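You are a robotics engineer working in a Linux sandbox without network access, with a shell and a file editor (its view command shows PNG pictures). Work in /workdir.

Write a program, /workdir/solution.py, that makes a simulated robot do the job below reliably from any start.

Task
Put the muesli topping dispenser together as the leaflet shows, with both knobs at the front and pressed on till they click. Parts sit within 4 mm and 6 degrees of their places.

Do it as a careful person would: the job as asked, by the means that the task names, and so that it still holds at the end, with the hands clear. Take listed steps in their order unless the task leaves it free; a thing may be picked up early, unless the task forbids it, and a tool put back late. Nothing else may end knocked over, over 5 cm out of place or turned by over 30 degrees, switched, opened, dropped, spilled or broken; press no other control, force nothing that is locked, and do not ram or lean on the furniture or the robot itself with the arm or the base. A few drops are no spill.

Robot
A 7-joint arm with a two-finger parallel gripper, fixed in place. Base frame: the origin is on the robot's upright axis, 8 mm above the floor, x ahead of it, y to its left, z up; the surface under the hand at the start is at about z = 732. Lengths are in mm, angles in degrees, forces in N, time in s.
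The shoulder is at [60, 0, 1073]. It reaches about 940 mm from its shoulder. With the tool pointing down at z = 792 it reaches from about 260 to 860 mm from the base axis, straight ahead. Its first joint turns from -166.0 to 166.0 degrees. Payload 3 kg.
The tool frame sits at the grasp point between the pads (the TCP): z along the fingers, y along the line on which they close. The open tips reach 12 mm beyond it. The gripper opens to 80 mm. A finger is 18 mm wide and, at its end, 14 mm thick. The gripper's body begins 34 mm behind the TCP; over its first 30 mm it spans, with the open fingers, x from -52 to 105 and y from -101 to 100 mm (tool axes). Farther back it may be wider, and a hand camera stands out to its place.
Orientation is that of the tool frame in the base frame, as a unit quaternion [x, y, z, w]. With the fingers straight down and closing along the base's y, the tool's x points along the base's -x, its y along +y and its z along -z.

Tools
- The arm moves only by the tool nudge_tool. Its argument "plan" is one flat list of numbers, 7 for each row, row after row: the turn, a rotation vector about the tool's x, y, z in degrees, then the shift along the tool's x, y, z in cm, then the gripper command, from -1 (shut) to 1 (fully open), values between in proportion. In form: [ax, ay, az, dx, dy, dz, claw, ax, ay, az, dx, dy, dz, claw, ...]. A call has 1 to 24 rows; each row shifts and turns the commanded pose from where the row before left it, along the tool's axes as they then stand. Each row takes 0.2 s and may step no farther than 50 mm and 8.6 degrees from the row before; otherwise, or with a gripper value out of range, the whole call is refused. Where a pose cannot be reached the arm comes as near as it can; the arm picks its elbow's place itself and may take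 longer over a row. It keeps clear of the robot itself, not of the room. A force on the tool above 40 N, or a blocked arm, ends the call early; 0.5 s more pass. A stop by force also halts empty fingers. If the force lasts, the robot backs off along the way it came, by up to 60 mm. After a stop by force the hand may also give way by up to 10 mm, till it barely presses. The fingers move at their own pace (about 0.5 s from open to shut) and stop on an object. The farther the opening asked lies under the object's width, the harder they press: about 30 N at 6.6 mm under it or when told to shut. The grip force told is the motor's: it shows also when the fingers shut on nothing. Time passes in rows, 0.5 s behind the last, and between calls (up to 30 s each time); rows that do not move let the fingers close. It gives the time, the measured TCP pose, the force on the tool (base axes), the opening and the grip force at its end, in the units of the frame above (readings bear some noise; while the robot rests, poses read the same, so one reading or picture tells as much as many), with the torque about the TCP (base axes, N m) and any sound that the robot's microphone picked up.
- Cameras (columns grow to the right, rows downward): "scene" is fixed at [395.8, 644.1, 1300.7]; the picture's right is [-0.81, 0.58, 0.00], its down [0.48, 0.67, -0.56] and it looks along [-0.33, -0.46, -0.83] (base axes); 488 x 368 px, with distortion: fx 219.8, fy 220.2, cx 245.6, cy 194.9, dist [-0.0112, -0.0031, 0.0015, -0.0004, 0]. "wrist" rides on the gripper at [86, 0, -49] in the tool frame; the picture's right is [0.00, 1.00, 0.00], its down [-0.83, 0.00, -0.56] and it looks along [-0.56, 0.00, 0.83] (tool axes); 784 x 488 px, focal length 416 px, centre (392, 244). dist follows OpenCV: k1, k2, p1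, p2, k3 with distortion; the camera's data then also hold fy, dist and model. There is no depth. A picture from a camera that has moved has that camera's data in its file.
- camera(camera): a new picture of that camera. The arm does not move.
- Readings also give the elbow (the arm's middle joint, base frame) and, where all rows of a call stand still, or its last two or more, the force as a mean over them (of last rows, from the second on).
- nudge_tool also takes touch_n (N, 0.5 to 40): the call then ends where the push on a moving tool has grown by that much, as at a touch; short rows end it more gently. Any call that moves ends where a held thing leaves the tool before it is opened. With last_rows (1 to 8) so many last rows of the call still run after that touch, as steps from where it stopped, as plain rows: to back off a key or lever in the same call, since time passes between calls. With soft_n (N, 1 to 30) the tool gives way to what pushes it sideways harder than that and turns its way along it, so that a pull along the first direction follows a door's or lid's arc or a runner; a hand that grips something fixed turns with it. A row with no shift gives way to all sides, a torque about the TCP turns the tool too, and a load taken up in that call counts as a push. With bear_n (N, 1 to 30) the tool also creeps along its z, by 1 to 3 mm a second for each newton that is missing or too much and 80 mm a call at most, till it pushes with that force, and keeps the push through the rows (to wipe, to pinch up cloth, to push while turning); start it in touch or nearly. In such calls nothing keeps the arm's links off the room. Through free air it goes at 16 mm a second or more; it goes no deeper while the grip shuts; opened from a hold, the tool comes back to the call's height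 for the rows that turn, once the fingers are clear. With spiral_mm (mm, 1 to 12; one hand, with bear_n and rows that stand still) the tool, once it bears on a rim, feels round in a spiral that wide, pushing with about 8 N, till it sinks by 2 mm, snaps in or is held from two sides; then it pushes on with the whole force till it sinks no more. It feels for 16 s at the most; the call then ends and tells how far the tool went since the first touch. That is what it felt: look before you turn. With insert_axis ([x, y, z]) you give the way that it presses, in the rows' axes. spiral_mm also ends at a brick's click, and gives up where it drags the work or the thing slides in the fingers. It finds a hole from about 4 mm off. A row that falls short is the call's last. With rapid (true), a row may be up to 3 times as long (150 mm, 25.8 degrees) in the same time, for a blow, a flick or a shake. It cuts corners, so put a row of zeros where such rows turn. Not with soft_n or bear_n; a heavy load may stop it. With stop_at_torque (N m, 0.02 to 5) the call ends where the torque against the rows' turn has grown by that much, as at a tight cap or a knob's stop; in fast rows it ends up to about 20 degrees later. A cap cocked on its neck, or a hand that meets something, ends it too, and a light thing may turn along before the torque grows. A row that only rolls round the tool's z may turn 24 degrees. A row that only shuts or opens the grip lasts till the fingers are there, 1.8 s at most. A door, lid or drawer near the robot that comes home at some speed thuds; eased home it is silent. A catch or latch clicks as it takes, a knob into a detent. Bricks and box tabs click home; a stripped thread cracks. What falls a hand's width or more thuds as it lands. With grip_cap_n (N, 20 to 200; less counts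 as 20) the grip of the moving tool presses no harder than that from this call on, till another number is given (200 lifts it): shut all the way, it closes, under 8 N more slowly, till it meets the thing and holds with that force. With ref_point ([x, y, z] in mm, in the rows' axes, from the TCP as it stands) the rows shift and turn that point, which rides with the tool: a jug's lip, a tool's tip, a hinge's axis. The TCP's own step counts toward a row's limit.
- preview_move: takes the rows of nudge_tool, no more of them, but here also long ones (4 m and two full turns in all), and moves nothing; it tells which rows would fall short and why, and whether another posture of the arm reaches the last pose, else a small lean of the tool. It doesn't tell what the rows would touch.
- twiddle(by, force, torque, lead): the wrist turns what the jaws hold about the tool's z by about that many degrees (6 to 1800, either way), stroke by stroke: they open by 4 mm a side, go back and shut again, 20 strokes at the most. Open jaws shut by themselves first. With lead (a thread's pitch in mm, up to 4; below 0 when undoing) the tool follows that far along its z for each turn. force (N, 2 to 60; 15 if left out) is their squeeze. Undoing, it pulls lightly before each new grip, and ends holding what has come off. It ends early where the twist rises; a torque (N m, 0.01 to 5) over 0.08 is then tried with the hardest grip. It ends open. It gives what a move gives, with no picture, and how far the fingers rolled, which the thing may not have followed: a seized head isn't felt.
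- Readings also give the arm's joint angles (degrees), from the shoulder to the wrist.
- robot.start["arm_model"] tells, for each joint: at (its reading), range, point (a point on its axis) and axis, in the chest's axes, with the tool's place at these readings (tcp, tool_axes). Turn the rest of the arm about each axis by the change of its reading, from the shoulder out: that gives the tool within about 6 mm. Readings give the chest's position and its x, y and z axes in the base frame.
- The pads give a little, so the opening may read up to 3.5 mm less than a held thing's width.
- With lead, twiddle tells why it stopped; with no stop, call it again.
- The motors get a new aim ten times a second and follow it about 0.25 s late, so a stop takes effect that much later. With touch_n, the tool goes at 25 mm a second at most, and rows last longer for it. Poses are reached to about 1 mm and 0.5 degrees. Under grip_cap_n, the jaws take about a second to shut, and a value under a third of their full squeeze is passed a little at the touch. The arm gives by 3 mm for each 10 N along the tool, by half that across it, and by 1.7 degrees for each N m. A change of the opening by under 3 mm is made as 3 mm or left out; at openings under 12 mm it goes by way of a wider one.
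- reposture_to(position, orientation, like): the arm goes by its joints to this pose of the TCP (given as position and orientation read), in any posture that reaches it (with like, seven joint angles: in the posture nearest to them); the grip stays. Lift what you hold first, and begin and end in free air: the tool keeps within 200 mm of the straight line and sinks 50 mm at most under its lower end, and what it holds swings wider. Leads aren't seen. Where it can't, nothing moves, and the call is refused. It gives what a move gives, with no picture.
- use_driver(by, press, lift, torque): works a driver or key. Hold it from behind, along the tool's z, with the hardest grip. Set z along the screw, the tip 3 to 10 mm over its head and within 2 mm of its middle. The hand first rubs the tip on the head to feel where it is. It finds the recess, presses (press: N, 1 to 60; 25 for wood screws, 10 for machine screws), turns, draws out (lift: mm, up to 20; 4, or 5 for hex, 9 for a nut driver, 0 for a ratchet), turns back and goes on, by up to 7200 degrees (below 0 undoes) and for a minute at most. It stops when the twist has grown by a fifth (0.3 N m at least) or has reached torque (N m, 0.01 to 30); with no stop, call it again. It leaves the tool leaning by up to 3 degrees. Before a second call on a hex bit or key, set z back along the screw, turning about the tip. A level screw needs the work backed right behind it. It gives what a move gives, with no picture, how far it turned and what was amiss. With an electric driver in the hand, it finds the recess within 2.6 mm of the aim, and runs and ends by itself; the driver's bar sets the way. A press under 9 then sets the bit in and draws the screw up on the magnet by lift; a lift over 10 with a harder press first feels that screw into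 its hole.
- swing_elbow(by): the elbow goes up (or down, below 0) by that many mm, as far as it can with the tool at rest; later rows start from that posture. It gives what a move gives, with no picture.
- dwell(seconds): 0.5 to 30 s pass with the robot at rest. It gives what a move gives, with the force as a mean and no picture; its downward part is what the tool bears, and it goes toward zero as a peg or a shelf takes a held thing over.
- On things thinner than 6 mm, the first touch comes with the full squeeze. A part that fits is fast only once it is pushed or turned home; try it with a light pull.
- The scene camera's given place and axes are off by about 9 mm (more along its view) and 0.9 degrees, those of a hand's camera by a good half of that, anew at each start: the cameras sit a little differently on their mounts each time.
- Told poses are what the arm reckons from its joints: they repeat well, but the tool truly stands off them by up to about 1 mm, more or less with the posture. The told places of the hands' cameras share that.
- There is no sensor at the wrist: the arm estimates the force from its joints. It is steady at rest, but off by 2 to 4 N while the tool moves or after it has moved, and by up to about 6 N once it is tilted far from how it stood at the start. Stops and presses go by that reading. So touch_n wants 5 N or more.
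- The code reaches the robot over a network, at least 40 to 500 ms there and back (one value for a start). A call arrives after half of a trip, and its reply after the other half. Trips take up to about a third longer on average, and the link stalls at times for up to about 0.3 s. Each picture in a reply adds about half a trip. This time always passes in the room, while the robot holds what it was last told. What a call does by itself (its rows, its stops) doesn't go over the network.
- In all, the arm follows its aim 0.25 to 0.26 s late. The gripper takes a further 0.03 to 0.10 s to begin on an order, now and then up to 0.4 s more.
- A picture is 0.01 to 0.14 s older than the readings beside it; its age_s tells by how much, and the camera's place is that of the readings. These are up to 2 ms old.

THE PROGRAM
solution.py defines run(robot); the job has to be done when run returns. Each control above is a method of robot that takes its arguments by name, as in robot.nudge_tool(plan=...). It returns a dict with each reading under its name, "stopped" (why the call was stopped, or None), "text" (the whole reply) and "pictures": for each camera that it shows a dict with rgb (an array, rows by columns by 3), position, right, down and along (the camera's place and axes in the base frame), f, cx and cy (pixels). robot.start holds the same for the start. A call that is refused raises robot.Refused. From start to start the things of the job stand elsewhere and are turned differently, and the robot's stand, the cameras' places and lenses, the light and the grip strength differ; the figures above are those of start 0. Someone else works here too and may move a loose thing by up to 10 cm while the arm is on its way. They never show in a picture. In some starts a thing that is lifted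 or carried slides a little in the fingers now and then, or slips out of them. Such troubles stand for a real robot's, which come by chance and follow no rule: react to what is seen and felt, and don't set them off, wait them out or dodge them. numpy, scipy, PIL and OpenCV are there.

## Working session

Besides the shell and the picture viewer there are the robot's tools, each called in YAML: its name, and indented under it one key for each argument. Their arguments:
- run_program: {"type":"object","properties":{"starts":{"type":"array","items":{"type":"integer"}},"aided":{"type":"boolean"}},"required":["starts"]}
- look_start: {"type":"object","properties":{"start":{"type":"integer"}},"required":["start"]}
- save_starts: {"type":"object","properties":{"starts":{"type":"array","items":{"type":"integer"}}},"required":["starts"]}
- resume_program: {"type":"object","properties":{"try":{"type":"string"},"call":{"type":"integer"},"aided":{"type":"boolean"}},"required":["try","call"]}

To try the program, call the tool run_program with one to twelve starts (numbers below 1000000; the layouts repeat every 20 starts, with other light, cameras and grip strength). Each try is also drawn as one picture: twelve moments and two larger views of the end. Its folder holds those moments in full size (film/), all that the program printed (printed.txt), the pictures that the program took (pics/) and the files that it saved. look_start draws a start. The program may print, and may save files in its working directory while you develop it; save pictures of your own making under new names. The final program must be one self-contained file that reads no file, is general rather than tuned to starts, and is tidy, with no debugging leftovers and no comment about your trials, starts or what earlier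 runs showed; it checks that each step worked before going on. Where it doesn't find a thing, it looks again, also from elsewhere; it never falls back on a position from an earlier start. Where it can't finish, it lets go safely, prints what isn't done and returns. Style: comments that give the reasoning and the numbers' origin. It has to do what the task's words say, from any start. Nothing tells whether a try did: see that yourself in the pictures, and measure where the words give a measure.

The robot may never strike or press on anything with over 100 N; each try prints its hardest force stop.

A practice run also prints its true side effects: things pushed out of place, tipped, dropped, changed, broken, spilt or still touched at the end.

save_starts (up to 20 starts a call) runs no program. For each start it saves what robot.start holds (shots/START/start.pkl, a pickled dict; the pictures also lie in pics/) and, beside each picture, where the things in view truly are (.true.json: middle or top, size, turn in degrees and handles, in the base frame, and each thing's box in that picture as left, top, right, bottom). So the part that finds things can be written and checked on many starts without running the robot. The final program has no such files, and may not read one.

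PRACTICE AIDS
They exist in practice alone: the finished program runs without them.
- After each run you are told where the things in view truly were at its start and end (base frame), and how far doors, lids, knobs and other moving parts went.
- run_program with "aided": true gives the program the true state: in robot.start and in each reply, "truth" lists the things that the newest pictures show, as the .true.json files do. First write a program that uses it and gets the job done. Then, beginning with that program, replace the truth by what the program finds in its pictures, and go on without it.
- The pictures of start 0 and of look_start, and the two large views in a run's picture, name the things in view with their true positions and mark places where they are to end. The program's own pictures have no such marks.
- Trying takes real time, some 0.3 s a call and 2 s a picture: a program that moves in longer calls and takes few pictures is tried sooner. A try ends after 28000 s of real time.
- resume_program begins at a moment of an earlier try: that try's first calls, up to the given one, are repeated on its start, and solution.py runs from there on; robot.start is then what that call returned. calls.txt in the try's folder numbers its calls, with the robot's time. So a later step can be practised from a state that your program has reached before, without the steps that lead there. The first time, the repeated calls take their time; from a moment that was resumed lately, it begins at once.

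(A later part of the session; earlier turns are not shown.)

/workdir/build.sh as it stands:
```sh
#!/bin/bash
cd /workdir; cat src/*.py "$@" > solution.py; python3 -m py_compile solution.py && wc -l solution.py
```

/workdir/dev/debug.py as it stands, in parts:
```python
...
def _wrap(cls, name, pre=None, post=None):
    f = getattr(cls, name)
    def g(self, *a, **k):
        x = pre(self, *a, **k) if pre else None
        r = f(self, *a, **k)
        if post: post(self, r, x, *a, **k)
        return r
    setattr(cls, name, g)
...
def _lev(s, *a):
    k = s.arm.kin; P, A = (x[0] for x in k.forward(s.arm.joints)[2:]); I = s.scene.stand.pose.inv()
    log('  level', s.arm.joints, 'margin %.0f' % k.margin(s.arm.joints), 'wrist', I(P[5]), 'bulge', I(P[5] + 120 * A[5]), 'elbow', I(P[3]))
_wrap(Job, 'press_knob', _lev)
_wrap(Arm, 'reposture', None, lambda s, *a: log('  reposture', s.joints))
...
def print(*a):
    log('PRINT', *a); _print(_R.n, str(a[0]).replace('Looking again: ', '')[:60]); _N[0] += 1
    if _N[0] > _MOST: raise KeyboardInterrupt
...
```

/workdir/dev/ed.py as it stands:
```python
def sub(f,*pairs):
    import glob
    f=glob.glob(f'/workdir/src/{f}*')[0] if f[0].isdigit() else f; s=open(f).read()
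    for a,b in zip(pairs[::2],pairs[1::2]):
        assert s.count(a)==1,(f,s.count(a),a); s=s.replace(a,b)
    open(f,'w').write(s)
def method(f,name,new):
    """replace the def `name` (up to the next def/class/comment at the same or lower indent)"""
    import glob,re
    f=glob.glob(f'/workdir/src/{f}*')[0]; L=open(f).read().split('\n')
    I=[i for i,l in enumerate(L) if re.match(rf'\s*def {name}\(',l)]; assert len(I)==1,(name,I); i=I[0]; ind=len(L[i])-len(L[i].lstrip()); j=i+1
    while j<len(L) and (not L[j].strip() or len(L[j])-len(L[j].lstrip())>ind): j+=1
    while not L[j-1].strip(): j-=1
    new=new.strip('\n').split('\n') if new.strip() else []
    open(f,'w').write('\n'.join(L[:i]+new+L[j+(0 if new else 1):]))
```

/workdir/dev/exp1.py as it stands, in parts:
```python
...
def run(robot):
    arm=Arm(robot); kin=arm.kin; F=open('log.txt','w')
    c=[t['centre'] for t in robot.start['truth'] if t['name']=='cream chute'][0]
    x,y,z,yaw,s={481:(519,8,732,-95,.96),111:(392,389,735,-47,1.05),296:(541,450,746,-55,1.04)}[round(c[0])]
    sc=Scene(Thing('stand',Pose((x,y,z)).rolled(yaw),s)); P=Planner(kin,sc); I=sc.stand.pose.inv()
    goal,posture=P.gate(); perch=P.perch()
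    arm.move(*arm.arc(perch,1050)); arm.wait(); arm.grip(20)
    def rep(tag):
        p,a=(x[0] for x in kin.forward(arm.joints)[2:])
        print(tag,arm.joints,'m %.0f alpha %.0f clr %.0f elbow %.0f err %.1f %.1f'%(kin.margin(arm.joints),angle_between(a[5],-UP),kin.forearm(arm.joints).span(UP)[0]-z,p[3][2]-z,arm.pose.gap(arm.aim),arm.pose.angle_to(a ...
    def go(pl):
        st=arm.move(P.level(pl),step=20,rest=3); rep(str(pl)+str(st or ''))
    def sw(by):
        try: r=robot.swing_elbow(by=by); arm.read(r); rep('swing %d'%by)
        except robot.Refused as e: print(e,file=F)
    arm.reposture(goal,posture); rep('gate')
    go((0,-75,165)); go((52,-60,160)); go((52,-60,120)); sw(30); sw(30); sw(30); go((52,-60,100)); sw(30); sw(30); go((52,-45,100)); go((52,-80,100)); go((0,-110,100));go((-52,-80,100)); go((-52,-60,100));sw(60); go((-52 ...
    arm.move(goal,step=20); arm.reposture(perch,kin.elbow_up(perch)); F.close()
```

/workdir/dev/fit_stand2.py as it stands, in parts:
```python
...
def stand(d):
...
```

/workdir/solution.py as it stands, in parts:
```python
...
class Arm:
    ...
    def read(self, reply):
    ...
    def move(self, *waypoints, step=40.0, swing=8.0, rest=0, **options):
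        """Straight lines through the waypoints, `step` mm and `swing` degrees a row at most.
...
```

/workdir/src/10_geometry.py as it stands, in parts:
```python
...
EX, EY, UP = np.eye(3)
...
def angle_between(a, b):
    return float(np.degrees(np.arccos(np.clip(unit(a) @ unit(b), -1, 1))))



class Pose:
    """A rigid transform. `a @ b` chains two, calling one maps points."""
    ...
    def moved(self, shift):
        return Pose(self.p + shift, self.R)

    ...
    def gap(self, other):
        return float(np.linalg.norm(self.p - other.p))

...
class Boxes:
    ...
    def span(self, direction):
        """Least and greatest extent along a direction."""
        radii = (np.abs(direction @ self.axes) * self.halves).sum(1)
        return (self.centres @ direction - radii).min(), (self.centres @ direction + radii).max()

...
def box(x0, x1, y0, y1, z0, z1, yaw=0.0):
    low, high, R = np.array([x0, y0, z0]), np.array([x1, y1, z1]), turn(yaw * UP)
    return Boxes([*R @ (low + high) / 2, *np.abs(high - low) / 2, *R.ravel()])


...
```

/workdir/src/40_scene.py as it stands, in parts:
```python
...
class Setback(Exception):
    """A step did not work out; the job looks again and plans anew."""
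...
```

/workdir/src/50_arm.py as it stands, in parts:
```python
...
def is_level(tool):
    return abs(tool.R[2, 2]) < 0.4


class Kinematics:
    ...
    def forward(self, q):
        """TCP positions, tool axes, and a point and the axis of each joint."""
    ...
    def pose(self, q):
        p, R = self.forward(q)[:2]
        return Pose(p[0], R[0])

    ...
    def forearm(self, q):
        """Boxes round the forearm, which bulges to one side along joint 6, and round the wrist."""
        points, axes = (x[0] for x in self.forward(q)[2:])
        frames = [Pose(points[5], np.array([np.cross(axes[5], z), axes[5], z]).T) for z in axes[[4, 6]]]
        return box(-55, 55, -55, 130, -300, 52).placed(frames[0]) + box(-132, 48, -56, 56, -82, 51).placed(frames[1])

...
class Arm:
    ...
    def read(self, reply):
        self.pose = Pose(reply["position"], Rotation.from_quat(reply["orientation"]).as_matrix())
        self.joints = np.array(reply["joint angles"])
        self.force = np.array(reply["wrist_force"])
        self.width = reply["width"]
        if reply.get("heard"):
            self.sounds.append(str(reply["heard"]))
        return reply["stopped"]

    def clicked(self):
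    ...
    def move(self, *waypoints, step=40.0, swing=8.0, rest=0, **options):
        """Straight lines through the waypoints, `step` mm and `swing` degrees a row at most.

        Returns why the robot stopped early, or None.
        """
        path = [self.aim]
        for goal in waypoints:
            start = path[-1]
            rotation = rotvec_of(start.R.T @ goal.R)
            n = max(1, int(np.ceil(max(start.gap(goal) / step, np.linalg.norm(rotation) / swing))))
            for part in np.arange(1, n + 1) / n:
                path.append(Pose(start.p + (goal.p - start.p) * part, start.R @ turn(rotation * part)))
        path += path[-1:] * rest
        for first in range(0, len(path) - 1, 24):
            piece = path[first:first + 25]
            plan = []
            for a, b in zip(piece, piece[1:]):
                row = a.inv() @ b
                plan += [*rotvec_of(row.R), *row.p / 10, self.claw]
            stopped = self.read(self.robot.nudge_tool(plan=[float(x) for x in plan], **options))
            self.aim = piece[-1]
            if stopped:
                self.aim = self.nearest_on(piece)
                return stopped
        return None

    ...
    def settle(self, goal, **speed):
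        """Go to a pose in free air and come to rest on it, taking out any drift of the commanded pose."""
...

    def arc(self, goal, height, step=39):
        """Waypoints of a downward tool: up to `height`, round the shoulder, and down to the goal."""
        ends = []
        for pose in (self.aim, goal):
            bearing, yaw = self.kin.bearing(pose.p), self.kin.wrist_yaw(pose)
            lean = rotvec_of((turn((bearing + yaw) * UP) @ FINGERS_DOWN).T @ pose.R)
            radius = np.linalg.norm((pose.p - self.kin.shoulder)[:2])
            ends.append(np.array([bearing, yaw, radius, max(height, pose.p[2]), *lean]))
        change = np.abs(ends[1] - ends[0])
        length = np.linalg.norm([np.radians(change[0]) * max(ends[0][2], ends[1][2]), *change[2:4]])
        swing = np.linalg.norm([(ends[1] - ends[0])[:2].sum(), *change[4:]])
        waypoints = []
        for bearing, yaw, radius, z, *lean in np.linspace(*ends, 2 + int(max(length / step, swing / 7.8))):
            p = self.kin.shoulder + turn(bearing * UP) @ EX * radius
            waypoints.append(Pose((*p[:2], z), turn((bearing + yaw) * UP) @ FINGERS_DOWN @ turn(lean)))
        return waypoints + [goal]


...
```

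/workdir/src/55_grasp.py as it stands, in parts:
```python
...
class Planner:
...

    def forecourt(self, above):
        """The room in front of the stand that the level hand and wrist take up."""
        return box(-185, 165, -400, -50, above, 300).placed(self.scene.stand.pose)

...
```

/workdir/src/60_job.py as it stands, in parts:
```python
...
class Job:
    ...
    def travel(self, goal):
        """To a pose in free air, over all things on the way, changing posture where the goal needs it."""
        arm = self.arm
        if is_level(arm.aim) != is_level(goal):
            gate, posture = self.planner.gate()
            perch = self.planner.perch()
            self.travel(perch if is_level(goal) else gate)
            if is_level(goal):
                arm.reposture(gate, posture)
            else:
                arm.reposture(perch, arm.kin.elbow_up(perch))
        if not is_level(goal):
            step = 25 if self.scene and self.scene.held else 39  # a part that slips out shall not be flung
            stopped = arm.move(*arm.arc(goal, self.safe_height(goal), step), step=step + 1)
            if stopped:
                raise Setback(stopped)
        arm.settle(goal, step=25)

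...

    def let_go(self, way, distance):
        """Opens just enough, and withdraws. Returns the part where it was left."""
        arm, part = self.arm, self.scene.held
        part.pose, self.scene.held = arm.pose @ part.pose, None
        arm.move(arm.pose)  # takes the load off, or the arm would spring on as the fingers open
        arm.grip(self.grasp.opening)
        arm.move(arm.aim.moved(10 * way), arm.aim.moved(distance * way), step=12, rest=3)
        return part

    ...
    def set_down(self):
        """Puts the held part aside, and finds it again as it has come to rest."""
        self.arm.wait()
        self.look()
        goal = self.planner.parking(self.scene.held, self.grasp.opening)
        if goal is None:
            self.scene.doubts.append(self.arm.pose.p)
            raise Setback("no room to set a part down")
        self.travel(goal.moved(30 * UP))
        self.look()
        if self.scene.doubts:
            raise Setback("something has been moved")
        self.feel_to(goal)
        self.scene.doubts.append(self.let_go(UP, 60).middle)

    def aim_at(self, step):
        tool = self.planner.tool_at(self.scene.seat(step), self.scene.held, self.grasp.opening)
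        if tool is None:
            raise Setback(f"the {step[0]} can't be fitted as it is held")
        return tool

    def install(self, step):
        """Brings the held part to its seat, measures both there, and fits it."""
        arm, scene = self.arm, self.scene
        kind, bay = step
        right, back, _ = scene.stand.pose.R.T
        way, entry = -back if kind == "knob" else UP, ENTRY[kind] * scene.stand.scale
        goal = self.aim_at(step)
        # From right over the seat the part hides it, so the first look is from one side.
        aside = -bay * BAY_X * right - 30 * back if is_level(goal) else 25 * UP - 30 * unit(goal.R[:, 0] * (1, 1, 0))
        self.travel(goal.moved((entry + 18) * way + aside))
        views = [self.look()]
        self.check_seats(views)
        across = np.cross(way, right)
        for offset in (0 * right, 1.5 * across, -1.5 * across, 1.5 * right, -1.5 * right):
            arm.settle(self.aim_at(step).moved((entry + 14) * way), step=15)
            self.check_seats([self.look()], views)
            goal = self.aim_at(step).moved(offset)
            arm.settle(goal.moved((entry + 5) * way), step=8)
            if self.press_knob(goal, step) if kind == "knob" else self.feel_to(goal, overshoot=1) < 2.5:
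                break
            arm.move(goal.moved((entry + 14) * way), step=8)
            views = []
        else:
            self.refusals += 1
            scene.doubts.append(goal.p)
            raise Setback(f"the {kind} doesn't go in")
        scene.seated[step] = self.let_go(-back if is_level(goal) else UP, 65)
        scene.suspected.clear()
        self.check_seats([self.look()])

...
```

run_program:
  starts: [33,1,8]
  aided: true

```text
start 33: the program ran to its end; ended at 55 s after 35 calls; force stops 0; side effects: none; picture: runs/025_start33/film.png
truly, at the start (base frame, mm): cream chute middle [481.0, 351.0, 771.0], turned 14.0 degrees; green paddle wheel middle [473.0, -217.0, 781.0], turned -94.0 degrees; clear hopper middle [555.0, 308.0, 791.0], turned -16.0 degrees; hopper lid middle [570.0, -224.0, 751.0], turned -94.0 degrees; cream chute middle [481.0, 244.0, 771.0], turned 32.0 degrees; green paddle wheel middle [466.0, -315.0, 781.0], turned -94.0 degrees; clear hopper middle [571.0, 235.0, 791.0], turned -102.0 degrees; hopper lid middle [562.0, -322.0, 751.0], turned -94.0 degrees; black knob middle [376.0, -210.0, 748.0], turned 86.0 degrees; black knob middle [369.0, -307.0, 748.0], turned 86.0 degrees; chute tray middle [522.0, 300.0, 739.0], turned -102.0 degrees
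truly, at the end (base frame, mm): cream chute middle [481.0, 351.0, 771.0], turned 14.0 degrees; green paddle wheel middle [473.0, -217.0, 781.0], turned -94.0 degrees; clear hopper middle [555.0, 308.0, 791.0], turned -16.0 degrees; hopper lid middle [570.0, -224.0, 751.0], turned -94.0 degrees; cream chute middle [481.0, 244.0, 771.0], turned 32.0 degrees; green paddle wheel middle [466.0, -315.0, 781.0], turned -94.0 degrees; clear hopper middle [571.0, 235.0, 791.0], turned -102.0 degrees; hopper lid middle [562.0, -322.0, 751.0], turned -94.0 degrees; black knob middle [376.0, -210.0, 748.0], turned 86.0 degrees; black knob middle [369.0, -307.0, 748.0], turned 86.0 degrees; dispenser stand middle [519.0, 8.0, 770.0], turned -95.0 degrees; wheel rest middle [469.0, -266.0, 745.0], turned -94.0 degrees; wheel tray middle [469.0, -266.0, 739.0], turned -94.0 degrees; chute tray middle [522.0, 300.0, 739.0], turned -102.0 degrees

start 1: the program ran to its end; ended at 59 s after 35 calls; force stops 0; side effects: none; picture: runs/025_start1/film.png
truly, at the start (base frame, mm): cream chute middle [111.0, 594.0, 777.0], turned 23.0 degrees; green paddle wheel middle [522.0, 142.0, 781.0], turned -23.0 degrees; clear hopper middle [174.0, 660.0, 799.0], turned -41.0 degrees; hopper lid middle [592.0, 282.0, 755.0], turned -45.0 degrees; cream chute middle [165.0, 505.0, 777.0], turned 138.0 degrees; green paddle wheel middle [605.0, 141.0, 788.0], turned -45.0 degrees; clear hopper middle [220.0, 567.0, 799.0], turned -147.0 degrees; hopper lid middle [668.0, 204.0, 755.0], turned -45.0 degrees; black knob middle [464.0, 155.0, 751.0], turned 135.0 degrees; black knob middle [541.0, 78.0, 751.0], turned 135.0 degrees; chute tray middle [183.0, 578.0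, 741.0], turned -41.0 degrees; dispenser stand middle [392.0, 389.0, 777.0], turned -47.0 degrees
truly, at the end (base frame, mm): cream chute middle [111.0, 594.0, 777.0], turned 23.0 degrees; green paddle wheel middle [522.0, 142.0, 781.0], turned -23.0 degrees; clear hopper middle [174.0, 660.0, 799.0], turned -41.0 degrees; hopper lid middle [592.0, 282.0, 755.0], turned -45.0 degrees; cream chute middle [165.0, 505.0, 777.0], turned 138.0 degrees; green paddle wheel middle [605.0, 141.0, 788.0], turned -45.0 degrees; clear hopper middle [220.0, 567.0, 799.0], turned -147.0 degrees; hopper lid middle [668.0, 204.0, 755.0], turned -45.0 degrees; black knob middle [464.0, 155.0, 751.0], turned 135.0 degrees; black knob middle [541.0, 78.0, 751.0], turned 135.0 degrees; dispenser stand middle [392.0, 389.0, 777.0], turned -47.0 degrees; wheel rest middle [566.0, 180.0, 748.0], turned -45.0 degrees; wheel tray middle [566.0, 180.0, 741.0], turned -45.0 degrees; chute tray middle [183.0, 578.0, 741.0], turned -41.0 degrees

start 8: the program ran to its end; ended at 49 s after 35 calls; force stops 0; side effects: none; picture: runs/025_start8/film.png
truly, at the start (base frame, mm): cream chute middle [296.0, 667.0, 788.0], turned -72.0 degrees; green paddle wheel middle [653.0, 259.0, 798.0], turned -50.0 degrees; clear hopper middle [335.0, 748.0, 809.0], turned -142.0 degrees; hopper lid middle [721.0, 317.0, 766.0], turned -50.0 degrees; cream chute middle [360.0, 600.0, 788.0], turned -57.0 degrees; green paddle wheel middle [722.0, 177.0, 798.0], turned -50.0 degrees; clear hopper middle [409.0, 672.0, 809.0], turned -110.0 degrees; hopper lid middle [790.0, 235.0, 766.0], turned -50.0 degrees; black knob middle [585.0, 201.0, 762.0], turned 130.0 degrees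; black knob middle [654.0, 119.0, 762.0], turned 130.0 degrees; dispenser stand middle [541.0, 450.0, 787.0], turned -55.0 degrees; wheel rest middle [687.0, 218.0, 759.0], turned -50.0 degrees
truly, at the end (base frame, mm): cream chute middle [296.0, 667.0, 788.0], turned -72.0 degrees; green paddle wheel middle [653.0, 259.0, 798.0], turned -50.0 degrees; clear hopper middle [335.0, 748.0, 809.0], turned -142.0 degrees; hopper lid middle [721.0, 317.0, 766.0], turned -50.0 degrees; cream chute middle [360.0, 600.0, 788.0], turned -57.0 degrees; green paddle wheel middle [722.0, 177.0, 798.0], turned -50.0 degrees; clear hopper middle [409.0, 672.0, 809.0], turned -110.0 degrees; hopper lid middle [790.0, 235.0, 766.0], turned -50.0 degrees; black knob middle [585.0, 201.0, 762.0], turned 130.0 degrees; black knob middle [654.0, 119.0, 762.0], turned 130.0 degrees; dispenser stand middle [541.0, 450.0, 787.0], turned -55.0 degrees; wheel rest middle [687.0, 218.0, 759.0], turned -50.0 degrees; wheel tray middle [687.0, 218.0, 752.0], turned -50.0 degrees; chute tray middle [375.0, 680.0, 752.0], turned -57.0 degrees
```

```bash
cd /workdir && cat runs/025_start{33,1,8}/log.txt | cut -c1-150
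```

```text
gate [-116.   85.   53.  169.  138.   61.  -77.] m 5 alpha 13 clr 52 elbow 317 err 0.3 0.2
(0, -75, 165) [-117.   84.   50.  170.  134.   61.  -76.] m 4 alpha 15 clr 43 elbow 324 err 0.4 0.3
(52, -60, 160) [-123.   80.   55.  166.  134.   53.  -68.] m 8 alpha 22 clr 44 elbow 349 err 0.3 0.3
(52, -60, 120) [-119.   82.   48.  162.  127.   54.  -67.] m 12 alpha 24 clr 6 elbow 328 err 0.4 0.2
swing 30 [-115.   77.   49.  163.  129.   60.  -63.] m 11 alpha 28 clr 12 elbow 359 err 0.5 0.1
swing 30 [-110.   71.   49.  164.  130.   65.  -58.] m 10 alpha 32 clr 19 elbow 393 err 0.4 0.3
swing 30 [-105.   66.   49.  165.  132.   71.  -54.] m 9 alpha 36 clr 27 elbow 423 err 0.4 0.1
(52, -60, 100) [-102.   68.   45.  162.  130.   72.  -54.] m 12 alpha 36 clr 7 elbow 408 err 0.4 0.3
swing 30 [-97.  63.  45. 163. 132.  77. -50.] m 11 alpha 40 clr 16 elbow 434 err 0.4 0.1
swing 30 [-91.  57.  43. 164. 135.  82. -46.] m 10 alpha 44 clr 26 elbow 461 err 0.4 0.2
(52, -45, 100) [-90.  58.  45. 162. 137.  81. -46.] m 12 alpha 44 clr 26 elbow 459 err 0.5 0.3
(52, -80, 100) [-92.  56.  42. 166. 133.  83. -46.] m 8 alpha 44 clr 27 elbow 465 err 6.3 0.3
(0, -110, 100) [-92.  56.  42. 166. 133.  83. -46.] m 8 alpha 44 clr 27 elbow 464 err 63.3 0.3
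(-52, -80, 100) [-84.  65.  45. 162. 141.  86. -53.] m 12 alpha 37 clr 15 elbow 421 err 63.1 0.3
(-52, -60, 100) [-83.  66.  47. 160. 143.  85. -53.] m 14 alpha 37 clr 15 elbow 420 err 63.4 0.3
swing 60 [-70.  54.  45. 161. 152.  93. -42.] m 12 alpha 48 clr 30 elbow 481 err 63.4 0.3
(-52, -50, 100) [-71.  55.  46. 160. 152.  91. -43.] m 12 alpha 48 clr 30 elbow 476 err 63.6 0.3
(-52, -50, 160) [-89.  57.  61. 164. 154.  81. -51.] m 10 alpha 40 clr 77 elbow 478 err 62.8 0.3
swing 100 [-79.  42.  61. 166. 163.  87. -37.] m 1 alpha 53 clr 91 elbow 548 err 63.6 0.1
(-52, -50, 100) [-76.  59.  47. 159. 149.  89. -47.] m 15 alpha 44 clr 29 elbow 455 err 63.7 0.3
gate [-56.  84.  60. 162. 147.  66. -74.] m 12 alpha 16 clr 54 elbow 330 err 0.6 0.3
(0, -75, 165) [-56.  83.  58. 164. 144.  67. -73.] m 10 alpha 17 clr 46 elbow 332 err 0.8 0.2
(52, -60, 160) [-62.  80.  60. 160. 143.  59. -67.] m 14 alpha 23 clr 46 elbow 355 err 0.2 0.1
(52, -60, 120) [-59.  82.  54. 157. 136.  61. -65.] m 17 alpha 25 clr 7 elbow 335 err 0.6 0.2
swing 30 [-55.  76.  54. 157. 138.  65. -61.] m 17 alpha 29 clr 14 elbow 367 err 0.6 0.2
swing 30 [-50.  70.  54. 158. 140.  70. -56.] m 16 alpha 34 clr 23 elbow 403 err 0.8 0.1
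swing 30 [-46.  63.  54. 159. 143.  74. -51.] m 15 alpha 39 clr 33 elbow 436 err 0.3 0.1
(52, -60, 100) [-43.  66.  50. 157. 140.  76. -51.] m 17 alpha 39 clr 14 elbow 421 err 0.7 0.2
swing 30 [-38.  60.  49. 158. 143.  80. -46.] m 16 alpha 44 clr 24 elbow 449 err 0.8 0.2
swing 30 [-33.  55.  47. 158. 146.  84. -42.] m 16 alpha 48 clr 29 elbow 475 err 0.8 0.1
(52, -45, 100) [-32.  55.  48. 156. 148.  82. -41.] m 16 alpha 48 clr 30 elbow 473 err 0.3 0.1
(52, -80, 100) [-34.  54.  46. 161. 144.  85. -42.] m 13 alpha 48 clr 30 elbow 478 err 0.4 0.1
(0, -110, 100) [-29.  60.  43. 165. 144.  93. -50.] m 9 alpha 40 clr 22 elbow 444 err 0.4 0.2
(-52, -80, 100) [-25.  71.  48. 160. 148.  94. -58.] m 14 alpha 32 clr 7 elbow 390 err 0.4 0.1
(-52, -60, 100) [-24.  71.  50. 157. 150.  92. -57.] m 14 alpha 32 clr 8 elbow 389 err 0.3 0.2
swing 60 [-15.  61.  49. 158. 159.  97. -47.] m 5 alpha 43 clr 23 elbow 445 err 0.5 0.1
(-52, -50, 100) [-16.  62.  50. 156. 158.  96. -48.] m 6 alpha 41 clr 23 elbow 439 err 0.7 0.1
(-52, -50, 160) [-31.  67.  61. 161. 158.  87. -59.] m 6 alpha 31 clr 64 elbow 424 err 0.5 0.2
swing 100 [-27.  60.  62. 162. 163.  90. -52.] m 1 alpha 38 clr 78 elbow 465 err 0.6 0.2
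(-52, -50, 100) [-25.  73.  51. 155. 150.  90. -59.] m 14 alpha 31 clr 7 elbow 380 err 0.6 0.1
gate [-51.  87.  66. 154. 155.  70. -76.] m 9 alpha 14 clr 54 elbow 311 err 0.3 0.1
(0, -75, 165) [-41.  85.  69. 141. 159.  67. -72.] m 5 alpha 18 clr 48 elbow 324 err 0.4 0.1
(52, -60, 160) [-46.  83.  69. 138. 157.  60. -68.] m 7 alpha 22 clr 46 elbow 334 err 0.4 0.1
(52, -60, 120) [-44.  85.  64. 135. 152.  61. -65.] m 12 alpha 25 clr 9 elbow 319 err 0.3 0.1
swing 30 [-42.  82.  64. 136. 153.  62. -63.] m 11 alpha 27 clr 11 elbow 333 err 0.4 0.1
swing 30 [-40.  79.  63. 136. 154.  64. -60.] m 10 alpha 30 clr 16 elbow 351 err 0.3 0.1
swing 30 [-39.  76.  62. 136. 155.  65. -58.] m 9 alpha 32 clr 20 elbow 368 err 0.3 0.1
(52, -60, 100) [-38.  77.  60. 135. 153.  66. -57.] m 11 alpha 33 clr 1 elbow 357 err 0.2 0.1
swing 30 [-34.  71.  58. 135. 155.  69. -51.] m 9 alpha 39 clr 11 elbow 390 err 0.5 0.1
swing 30 [-30.  64.  56. 136. 158.  72. -46.] m 6 alpha 44 clr 21 elbow 421 err 0.3 0.1
(52, -45, 100) [-28.  65.  56. 133. 159.  70. -46.] m 5 alpha 44 clr 22 elbow 418 err 0.4 0.1
(52, -80, 100) [-31.  64.  56. 140. 157.  74. -46.] m 7 alpha 44 clr 22 elbow 426 err 0.4 0.1
(0, -110, 100) [-31.  71.  57. 144. 157.  79. -55.] m 7 alpha 35 clr 9 elbow 385 err 0.8 0.1
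(-52, -80, 100) [-25.  80.  60. 137. 159.  80. -61.] m 5 alpha 29 clr -1 elbow 344 err 0.5 0.1
(-52, -60, 100) [-23.  80.  60. 134. 160.  78. -61.] m 4 alpha 29 clr -1 elbow 343 err 0.2 0.1
swing 60 [-20.  74.  59. 134. 163.  80. -56.] m 1 alpha 34 clr 8 elbow 374 err 0.1 0.1
(-52, -50, 100) [-20.  76.  59. 132. 162.  78. -57.] m 2 alpha 33 clr 5 elbow 365 err 0.2 0.1
(-52, -50, 160) [-28.  82.  68. 136. 164.  73. -68.] m 0 alpha 22 clr 47 elbow 342 err 0.3 0.1
swing 100 [-28.  82.  68. 136. 164.  73. -68.] m 0 alpha 22 clr 47 elbow 342 err 0.4 0.1
(-52, -50, 100) [-25.  84.  62. 131. 158.  75. -64.] m 6 alpha 26 clr -7 elbow 319 err 0.7 0.1
```

```bash
cd /workdir && python3 - <<'EOF'
s=open('dev/exp1.py').read()
i=s.index("    go((0,-75,165))"); j=s.index("    arm.move(goal,step=20)")
s=s[:i]+'''    def pv(tag):
        r=robot.preview_move(plan=[0,0,0,0,0,-.3,0]*24); print(tag,r['text'][:420].replace('\\n',' / '),file=F)
    pv('gate'); sw(180); pv('gate'); go((52,-60,160)); pv('R160'); go((52,-60,100)); pv('R100'); sw(-100); pv('R100 low'); sw(100); go((0,-60,100)); pv('M100'); go((-52,-60,100)); pv('L100'); go((52,-60,100))
    r=robot.nudge_tool(plan=[0,0,0,0,0,-1,-.5]*4); print({k:v for k,v in r.items() if k not in ('pictures','truth')},file=F); arm.read(r); arm.aim=arm.pose
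'''+s[j:]
open('dev/exp1.py','w').write(s)
EOF
cat src/[1-5]*.py dev/exp1.py > solution.py
```

```text
(no output)
```

run_program:
  starts: [33]
  aided: true

```text
start 33: the program ran to its end; ended at 44 s after 31 calls; force stops 0; side effects: none; picture: runs/026_start33/film.png
truly, at the start (base frame, mm): cream chute middle [481.0, 351.0, 771.0], turned 14.0 degrees; green paddle wheel middle [473.0, -217.0, 781.0], turned -94.0 degrees; clear hopper middle [555.0, 308.0, 791.0], turned -16.0 degrees; hopper lid middle [570.0, -224.0, 751.0], turned -94.0 degrees; cream chute middle [481.0, 244.0, 771.0], turned 32.0 degrees; green paddle wheel middle [466.0, -315.0, 781.0], turned -94.0 degrees; clear hopper middle [571.0, 235.0, 791.0], turned -102.0 degrees; hopper lid middle [562.0, -322.0, 751.0], turned -94.0 degrees; black knob middle [376.0, -210.0, 748.0], turned 86.0 degrees; black knob middle [369.0, -307.0, 748.0], turned 86.0 degrees; chute tray middle [522.0, 300.0, 739.0], turned -102.0 degrees
truly, at the end (base frame, mm): cream chute middle [481.0, 351.0, 771.0], turned 14.0 degrees; green paddle wheel middle [473.0, -217.0, 781.0], turned -94.0 degrees; clear hopper middle [555.0, 308.0, 791.0], turned -16.0 degrees; hopper lid middle [570.0, -224.0, 751.0], turned -94.0 degrees; cream chute middle [481.0, 244.0, 771.0], turned 32.0 degrees; green paddle wheel middle [466.0, -315.0, 781.0], turned -94.0 degrees; clear hopper middle [571.0, 235.0, 791.0], turned -102.0 degrees; hopper lid middle [562.0, -322.0, 751.0], turned -94.0 degrees; black knob middle [376.0, -210.0, 748.0], turned 86.0 degrees; black knob middle [369.0, -307.0, 748.0], turned 86.0 degrees; dispenser stand middle [519.0, 8.0, 770.0],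 turned -95.0 degrees; wheel rest middle [469.0, -266.0, 745.0], turned -94.0 degrees; wheel tray middle [469.0, -266.0, 739.0], turned -94.0 degrees; chute tray middle [522.0, 300.0, 739.0], turned -102.0 degrees
```

```bash
cd /workdir && cat runs/026_start33/log.txt | cut -c1-1300
```

```text
gate [-116.   85.   53.  169.  138.   61.  -77.] m 5 alpha 13 clr 52 elbow 317 err 0.3 0.2
gate would fall short: row 16, 17, 18, 19, 20, 21, 22, 23, 24 (row 16: the arm would meet the robot's body; short by 3.0 mm and 0.0 degrees; no clear posture reaches the last pose from here; it does with the tool turned by [0.0, 0.0, 30.0] degrees about the base axes)
swing 180 [-98.  55.  63. 173. 151.  81. -51.] m 1 alpha 39 clr 91 elbow 491 err 0.4 0.0
gate would fall short: row 16, 17, 18, 19, 20, 21, 22, 23, 24 (row 16: the arm would meet the robot's body; short by 3.0 mm and 0.0 degrees; no clear posture reaches the last pose from here; it does with the tool turned by [0.0, 0.0, 30.0] degrees about the base axes)
(52, -60, 160) [-106.   53.   60.  170.  142.   73.  -46.] m 4 alpha 44 clr 82 elbow 499 err 0.2 0.0
R160 would fall short: row 13, 14, 15, 16, 17, 18, 19, 20, 21, 22, 23, 24 (row 13: the arm would meet the robot's body; short by 3.0 mm and 0.0 degrees; no clear posture reaches the last pose from here; it does with the tool turned by [0.0, 0.0, 30.0] degrees about the base axes)
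(52, -60, 100) [-94.  60.  44. 164. 134.  79. -48.] m 10 alpha 42 clr 21 elbow 448 err 0.3 0.0
R100 would fall short: row 6, 7, 8, 9, 10, 11, 12, 13, 14, 15, 16, 17, 18, 19, 20, 21, 22, 23, 24 (row 6: the arm would meet the robot's body; short by 3.0 mm and 0.0 degrees; no clear posture reaches the last pose from here; it does with the tool turned by [0.0, 0.0, 30.0] degrees about the base axes)
swing -100 [-113.   79.   46.  161.  126.   60.  -62.] m 13 alpha 28 clr -8 elbow 344 err 0.5 0.2
R100 low would fall short: row 6, 7, 8, 9, 10, 11, 12, 13, 14, 15, 16, 17, 18, 19, 20, 21, 22, 23, 24 (row 6: the arm would meet the robot's body; short by 3.0 mm and 0.0 degrees; no clear posture reaches the last pose from here; it does with the tool turned by [0.0, 0.0, 30.0] degrees about the base axes)
swing 100 [-95.  60.  44. 164. 133.  78. -49.] m 10 alpha 41 clr 20 elbow 445 err 0.3 0.0
(0, -60, 100) [-88.  68.  43. 164. 136.  84. -56.] m 10 alpha 34 clr 9 elbow 405 err 0.7 0.1
M100 would fall short: row 6, 7, 8, 9, 10, 11, 12, 13, 14, 15, 16, 17, 18, 19, 20, 21, 22, 23, 24 (row 6: the arm would meet the robot's body; short by 3.0 mm and 0.0 degrees; no clear posture reaches the last pose from here; it does with the tool turned by [0.0, 0.0, -30.0] degrees about the base axes)
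(-52, -60, 100) [-81.  76.  43. 163. 138.  90. -64.] m 11 alpha 27 clr 0 elbow 361 err 0.1 0.2
L100 would fall short: row 12, 13, 14, 15, 16, 17, 18, 19, 20, 21, 22, 23, 24 (row 12: the arm would meet the robot's body; short by 3.0 mm and 0.0 degrees; no clear posture reaches the last pose from here; it does with the tool turned by [1.0, 11.0, -11.0] degrees about the base axes)
(52, -60, 100) [-95.  60.  44. 164. 133.  79. -48.] m 10 alpha 42 clr 21 elbow 447 err 0.5 0.1
{'stopped': None, 'text': "t: 33.7\nposition: [442.5, -37.5, 831.8]\norientation: [0.706, -0.031, 0.706, 0.031]\nwrist_force: [-1.8, -0.7, 0.2]\nft_torque: [-0.12, -0.23, 0.01]\nwidth: 20.4\ngripper_force: 0.1\njoint angles: [-95.3, 59.4, 42.8, 165.0, 131.6, 79.6, -48.3]\nelbow: [88.1, -307.1, 1181.9]\nout of reach, approached as far as the arm can: row 2 (row 2: the arm would meet the robot's body; short by 8.0 mm and 0.0 degrees)\njoints allow a turn about the tool's z of: [190.0, -190.0]\nchest position: [-0.1, 0.1, 1072.9]\nchest axes: [[1.0, 0.0, 0.0], [0.0, 1.0, 0.0], [0.0, 0.0, 1.0]]", 't': 33.7, 'position': [442.5, -37.5, 831.8], 'orientation': [0.706, -0.031, 0.706, 0.031], 'wrist_force': [-1.8, -0.7, 0.2], 'ft_torque': [-0.12, -0.23, 0.01], 'width': 20.4, 'gripper_force': 0.1, 'joint angles': [-95.3, 59.4, 42.8, 165.0, 131.6, 79.6, -48.3], 'elbow': [88.1, -307.1, 1181.9], 'out of reach, approached as far as the arm can': "row 2 (row 2: the arm would meet the robot's body; short by 8.0 mm and 0.0 degrees)", "joints allow a turn about the tool's z of": [190.0, -190.0], 'chest position': [-0.1, 0.1, 1072.9], 'chest axes': [[1.0, 0.0, 0.0], [0.0, 1.0, 0.0], [0.0, 0.0, 1.0]]}
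```

```bash
cd /workdir && python3 - <<'EOF'
exec(open('dev/ed.py').read())
sub('10','''-1, 1))))



class Pose''','''-1, 1))))


class Pose''')
sub('50','''        return reply["stopped"]
''','''        return reply["stopped"] or ("a pose is out of reach" if "out of reach" in reply["text"] else None)
''','''            if stopped:
                raise Setback(stopped)
            if self.pose.gap(goal) < 1.5''','''            if stopped and self.pose.gap(goal) > 4:
                raise Setback(stopped)
            if self.pose.gap(goal) < 1.5''','''    def arc(self''','''    def raise_elbow(self):
        """With the tool level the forearm's bulge hangs down to the table; tilted by 40 degrees it is 20 mm clear."""
        tilt = angle_between(self.kin.forward(self.joints)[3][0, 5], -UP)
        if tilt < 36:
            self.read(self.robot.swing_elbow(by=7 * (40 - tilt)))  # 7 mm at the elbow make a degree

    def arc(self''')
sub('55','box(-185, 165,','box(-165, 205,','''    def forecourt(self''','''    def off_body(self, tool):
        """The pose, moved forward where need be: under 382 mm from the shoulder, a level wrist meets the robot."""
        lack = 388 - np.linalg.norm((tool.p - self.kin.shoulder)[:2])
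        return tool.moved(lack * self.scene.stand.pose.R[:, 1]) if is_level(tool) and lack > 0 else tool

    def forecourt(self''')
sub('60','''        if not is_level(goal):
            step =''','''        if is_level(goal):
            arm.raise_elbow()
        else:
            step =''',
'''    def let_go(self, way, distance):''','''    def let_go(self):''',
'''        arm.move(arm.aim.moved(10 * way), arm.aim.moved(distance * way), step=12, rest=3)
''','''        way = -self.scene.stand.pose.R[:, 1] if is_level(arm.aim) else UP
        arm.move(arm.aim.moved(10 * way), self.planner.off_body(arm.aim.moved(65 * way)), step=12, rest=3)
''','self.let_go(UP, 60)','self.let_go()','self.let_go(-back if is_level(goal) else UP, 65)','self.let_go()',
'''        self.travel(goal.moved((entry + 18) * way + aside))
''','''        self.travel(self.planner.off_body(goal.moved((entry + 18) * way + aside)))
''','''            arm.settle(self.aim_at(step).moved((entry + 14) * way), step=15)
''','''            arm.settle(self.planner.off_body(self.aim_at(step).moved((entry + 14) * way)), step=15)
            arm.raise_elbow()
''','''            arm.move(goal.moved((entry + 14) * way), step=8)
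''','''            arm.move(goal.moved((entry + 5) * way), step=8)
''')
sub('50','''        if tilt < 36:''','''        if is_level(self.pose) and tilt < 36:''')
sub('dev/debug.py',"_wrap(Job, 'press_knob', _lev)","_wrap(Job, 'let_go', lambda s: _lev(s) if is_level(s.arm.pose) else None)","'wrist', I(P[5]), 'bulge', I(P[5] + 120 * A[5]), 'elbow', I(P[3]))","'alpha %.0f' % angle_between(A[5], -UP), 'clr %.0f' % (k.forearm(s.arm.joints).span(UP)[0] - s.scene.table))")
EOF
./build.sh dev/debug.py; python3 dev/t_park.py 018_start4 021_start10 021_start8 021_start33 | grep bare
```

```text
1763 solution.py
11 bare 383 c1.3 park(hopper -339 -13 -> -338 101) c0.0 w0.0 w0.0 k0.0 k0.0 h0.0 h0.0 l1.3 l0.0 1s gate 14.0
11 bare 248 c1.0 park(hopper -305 17 -> -338 89) c1.7 w0.0 w0.0 k0.0 k0.0 h0.0 h0.0 l1.3 l0.7 2s gate 20.0
11 bare 544 c1.7 c2.0 w0.0 w0.0 k0.0 k0.0 h0.0 h0.0 l1.3 l0.0 1s gate 10.0
11 bare 540 c1.7 park(hopper -301 11 -> -360 95) c2.0 w0.0 w0.0 k0.7 k0.0 h0.0 h0.0 l1.3 l0.0 2s gate 6.0
```

run_program:
  starts: [33,1,0,3,5]
  aided: true

```text
start 33: the program ran to its end; ended at 581 s after 357 calls; force stops 0; side effects: none; picture: runs/027_start33/film.png
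truly, at the start (base frame, mm): cream chute middle [481.0, 351.0, 771.0], turned 14.0 degrees; green paddle wheel middle [473.0, -217.0, 781.0], turned -94.0 degrees; clear hopper middle [555.0, 308.0, 791.0], turned -16.0 degrees; hopper lid middle [570.0, -224.0, 751.0], turned -94.0 degrees; cream chute middle [481.0, 244.0, 771.0], turned 32.0 degrees; green paddle wheel middle [466.0, -315.0, 781.0], turned -94.0 degrees; clear hopper middle [571.0, 235.0, 791.0], turned -102.0 degrees; hopper lid middle [562.0, -322.0, 751.0], turned -94.0 degrees; black knob middle [376.0, -210.0, 748.0], turned 86.0 degrees; black knob middle [369.0, -307.0, 748.0], turned 86.0 degrees; chute tray middle [522.0, 300.0, 739.0], turned -102.0 degrees
truly, at the end (base frame, mm): cream chute middle [520.0, -41.0, 821.0], turned -95.0 degrees; clear hopper middle [646.0, 360.0, 791.0], turned -59.0 degrees; hopper lid middle [570.0, -224.0, 751.0], turned -94.0 degrees; cream chute middle [527.0, 57.0, 821.0], turned -95.0 degrees; green paddle wheel middle [520.0, 57.0, 828.0], turned -95.0 degrees; clear hopper middle [571.0, 235.0, 791.0], turned -102.0 degrees; hopper lid middle [562.0, -322.0, 751.0], turned -94.0 degrees; black knob middle [376.0, -210.0, 748.0], turned 86.0 degrees; black knob middle [369.0, -307.0, 748.0], turned 86.0 degrees; dispenser stand middle [519.0, 8.0, 770.0], turned -95.0 degrees; chute tray middle [522.0, 300.0, 739.0], turned -102.0 degrees; wheel rest middle [470.0, -266.0, 745.0], turned -94.0 degrees; wheel tray middle [469.0, -266.0, 739.0], turned -94.0 degrees; topping dispenser leaflet middle [878.0, -53.0, 858.0], turned -99.0 degrees
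146 stopped in row 17: the held thing left the tool; the command
147 the wheel has slipped out.
174 stopped in row 4: the held thing left the tool; the commande
175 the wheel has slipped out.
200 stopped in row 4: the held thing left the tool; the commande
201 the wheel has slipped out.
357 there is no way to take the wheel.
CUT

start 1: the program ran to its end; ended at 759 s after 438 calls; force stops 0; side effects: none; picture: runs/027_start1/film.png
truly, at the start (base frame, mm): cream chute middle [111.0, 594.0, 777.0], turned 23.0 degrees; green paddle wheel middle [522.0, 142.0, 781.0], turned -23.0 degrees; clear hopper middle [174.0, 660.0, 799.0], turned -41.0 degrees; hopper lid middle [592.0, 282.0, 755.0], turned -45.0 degrees; cream chute middle [165.0, 505.0, 777.0], turned 138.0 degrees; green paddle wheel middle [605.0, 141.0, 788.0], turned -45.0 degrees; clear hopper middle [220.0, 567.0, 799.0], turned -147.0 degrees; hopper lid middle [668.0, 204.0, 755.0], turned -45.0 degrees; black knob middle [464.0, 155.0, 751.0], turned 135.0 degrees; black knob middle [541.0, 78.0, 751.0], turned 135.0 degrees; chute tray middle [183.0, 578.0, 741.0], turned -41.0 degrees; dispenser stand middle [392.0, 389.0, 777.0], turned -47.0 degrees
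truly, at the end (base frame, mm): cream chute middle [359.0, 433.0, 832.0], turned 133.0 degrees; green paddle wheel middle [354.0, 427.0, 840.0], turned 133.0 degrees; clear hopper middle [359.0, 434.0, 920.0], turned -47.0 degrees; hopper lid middle [433.0, 355.0, 987.0], turned 43.0 degrees; cream chute middle [433.0, 354.0, 832.0], turned 133.0 degrees; green paddle wheel middle [426.0, 348.0, 840.0], turned 132.0 degrees; clear hopper middle [433.0, 355.0, 920.0], turned -137.0 degrees; hopper lid middle [360.0, 434.0, 987.0], turned -47.0 degrees; black knob middle [325.0, 401.0, 840.0], turned -47.0 degrees; black knob middle [397.0, 322.0, 840.0], turned -48.0 degrees; dispenser stand middle [392.0, 390.0, 777.0], turned -47.0 degrees; chute tray middle [183.0, 578.0, 741.0], turned -41.0 degrees
341 stopped in row 6: the held thing left the tool; the commande
342 the lid has slipped out.
391 something is not where it was.
438 The dispenser is assembled and both knobs have clicked.

start 0: the program ran to its end; ended at 668 s after 420 calls; force stops 0; side effects: none; picture: runs/027_start0/film.png
truly, at the start (base frame, mm): cream chute middle [41.0, 653.0, 771.0], turned -144.0 degrees; green paddle wheel middle [545.0, 323.0, 781.0], turned -34.0 degrees; clear hopper middle [78.0, 760.0, 791.0], turned -39.0 degrees; hopper lid middle [594.0, 401.0, 751.0], turned -34.0 degrees; cream chute middle [118.0, 593.0, 771.0], turned -165.0 degrees; green paddle wheel middle [628.0, 268.0, 781.0], turned -34.0 degrees; clear hopper middle [137.0, 696.0, 791.0], turned 63.0 degrees; hopper lid middle [681.0, 343.0, 751.0], turned -34.0 degrees; black knob middle [492.0, 248.0, 747.0], turned 146.0 degrees; black knob middle [579.0, 190.0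, 747.0], turned 146.0 degrees; dispenser stand middle [345.0, 494.0, 770.0], turned -36.0 degrees
truly, at the end (base frame, mm): cream chute middle [308.0, 528.0, 821.0], turned 144.0 degrees; green paddle wheel middle [304.0, 521.0, 829.0], turned 144.0 degrees; clear hopper middle [308.0, 528.0, 902.0], turned -37.0 degrees; hopper lid middle [308.0, 528.0, 963.0], turned -37.0 degrees; cream chute middle [389.0, 470.0, 821.0], turned 144.0 degrees; green paddle wheel middle [384.0, 464.0, 829.0], turned 144.0 degrees; clear hopper middle [389.0, 470.0, 902.0], turned 54.0 degrees; hopper lid middle [388.0, 470.0, 963.0], turned -36.0 degrees; black knob middle [283.0, 492.0, 829.0], turned -36.0 degrees; black knob middle [363.0, 435.0, 829.0], turned -36.0 degrees; dispenser stand middle [346.0, 495.0, 770.0], turned -36.0 degrees
80 something has been moved.
420 The dispenser is assembled and both knobs have clicked.

start 3: the program ran to its end; ended at 604 s after 418 calls; force stops 0; side effects: none; picture: runs/027_start3/film.png
truly, at the start (base frame, mm): cream chute middle [308.0, 558.0, 778.0], turned 137.0 degrees; green paddle wheel middle [632.0, 130.0, 782.0], turned -50.0 degrees; clear hopper middle [386.0, 615.0, 797.0], turned -129.0 degrees; hopper lid middle [754.0, 204.0, 758.0], turned -54.0 degrees; cream chute middle [374.0, 496.0, 778.0], turned -147.0 degrees; green paddle wheel middle [745.0, 67.0, 788.0], turned -54.0 degrees; clear hopper middle [417.0, 547.0, 797.0], turned -48.0 degrees; hopper lid middle [821.0, 114.0, 758.0], turned -54.0 degrees; black knob middle [612.0, 99.0, 754.0], turned 126.0 degrees; black knob middle [678.0, 8.0, 754.0], turned 126.0 degrees; chute tray middle [334.0, 555.0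, 746.0], turned -48.0 degrees; dispenser stand middle [538.0, 350.0, 777.0], turned -50.0 degrees
truly, at the end (base frame, mm): cream chute middle [512.0, 392.0, 826.0], turned 130.0 degrees; green paddle wheel middle [507.0, 388.0, 833.0], turned 130.0 degrees; clear hopper middle [512.0, 392.0, 904.0], turned -141.0 degrees; hopper lid middle [513.0, 392.0, 964.0], turned 39.0 degrees; cream chute middle [573.0, 316.0, 826.0], turned 129.0 degrees; green paddle wheel middle [566.0, 311.0, 833.0], turned 129.0 degrees; clear hopper middle [573.0, 316.0, 904.0], turned -141.0 degrees; hopper lid middle [574.0, 316.0, 964.0], turned -51.0 degrees; black knob middle [480.0, 365.0, 833.0], turned -50.0 degrees; black knob middle [540.0, 288.0, 833.0], turned -51.0 degrees; dispenser stand middle [538.0, 352.0, 777.0], turned -51.0 degrees; chute tray middle [334.0, 555.0, 746.0], turned -48.0 degrees
246 something is not where it was.
418 The dispenser is assembled and both knobs have clicked.

start 5: the program ran to its end; ended at 687 s after 465 calls; force stops 0; side effects: none; picture: runs/027_start5/film.png
truly, at the start (base frame, mm): cream chute middle [172.0, 493.0, 774.0], turned 91.0 degrees; green paddle wheel middle [637.0, 179.0, 785.0], turned -39.0 degrees; clear hopper middle [238.0, 645.0, 795.0], turned -59.0 degrees; hopper lid middle [696.0, 260.0, 754.0], turned -39.0 degrees; cream chute middle [242.0, 454.0, 774.0], turned -41.0 degrees; green paddle wheel middle [716.0, 116.0, 785.0], turned -39.0 degrees; clear hopper middle [325.0, 549.0, 795.0], turned -41.0 degrees; hopper lid middle [781.0, 191.0, 754.0], turned -39.0 degrees; black knob middle [571.0, 104.0, 750.0], turned 141.0 degrees; black knob middle [656.0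, 36.0, 750.0], turned 141.0 degrees; dispenser stand middle [470.0, 359.0, 774.0], turned -41.0 degrees; wheel rest middle [676.0, 148.0, 747.0], turned -39.0 degrees; wheel tray middle [676.0, 148.0, 741.0], turned -39.0 degrees
truly, at the end (base frame, mm): cream chute middle [435.0, 397.0, 825.0], turned 139.0 degrees; green paddle wheel middle [430.0, 391.0, 833.0], turned 139.0 degrees; clear hopper middle [434.0, 397.0, 907.0], turned -41.0 degrees; hopper lid middle [511.0, 330.0, 969.0], turned -41.0 degrees; cream chute middle [512.0, 330.0, 825.0], turned -41.0 degrees; green paddle wheel middle [507.0, 324.0, 833.0], turned 139.0 degrees; clear hopper middle [511.0, 330.0, 907.0], turned -41.0 degrees; hopper lid middle [433.0, 397.0, 969.0], turned -41.0 degrees; black knob middle [407.0, 364.0, 833.0], turned -41.0 degrees; black knob middle [483.0, 296.0, 833.0], turned -41.0 degrees; dispenser stand middle [470.0, 359.0, 774.0], turned -41.0 degrees; chute tray middle [238.0, 541.0, 741.0], turned -41.0 degrees
150 stopped in row 1: the held thing left the tool; the commande
151 the wheel has slipped out.
241 something has been moved.
465 The dispenser is assembled and both knobs have clicked.
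```

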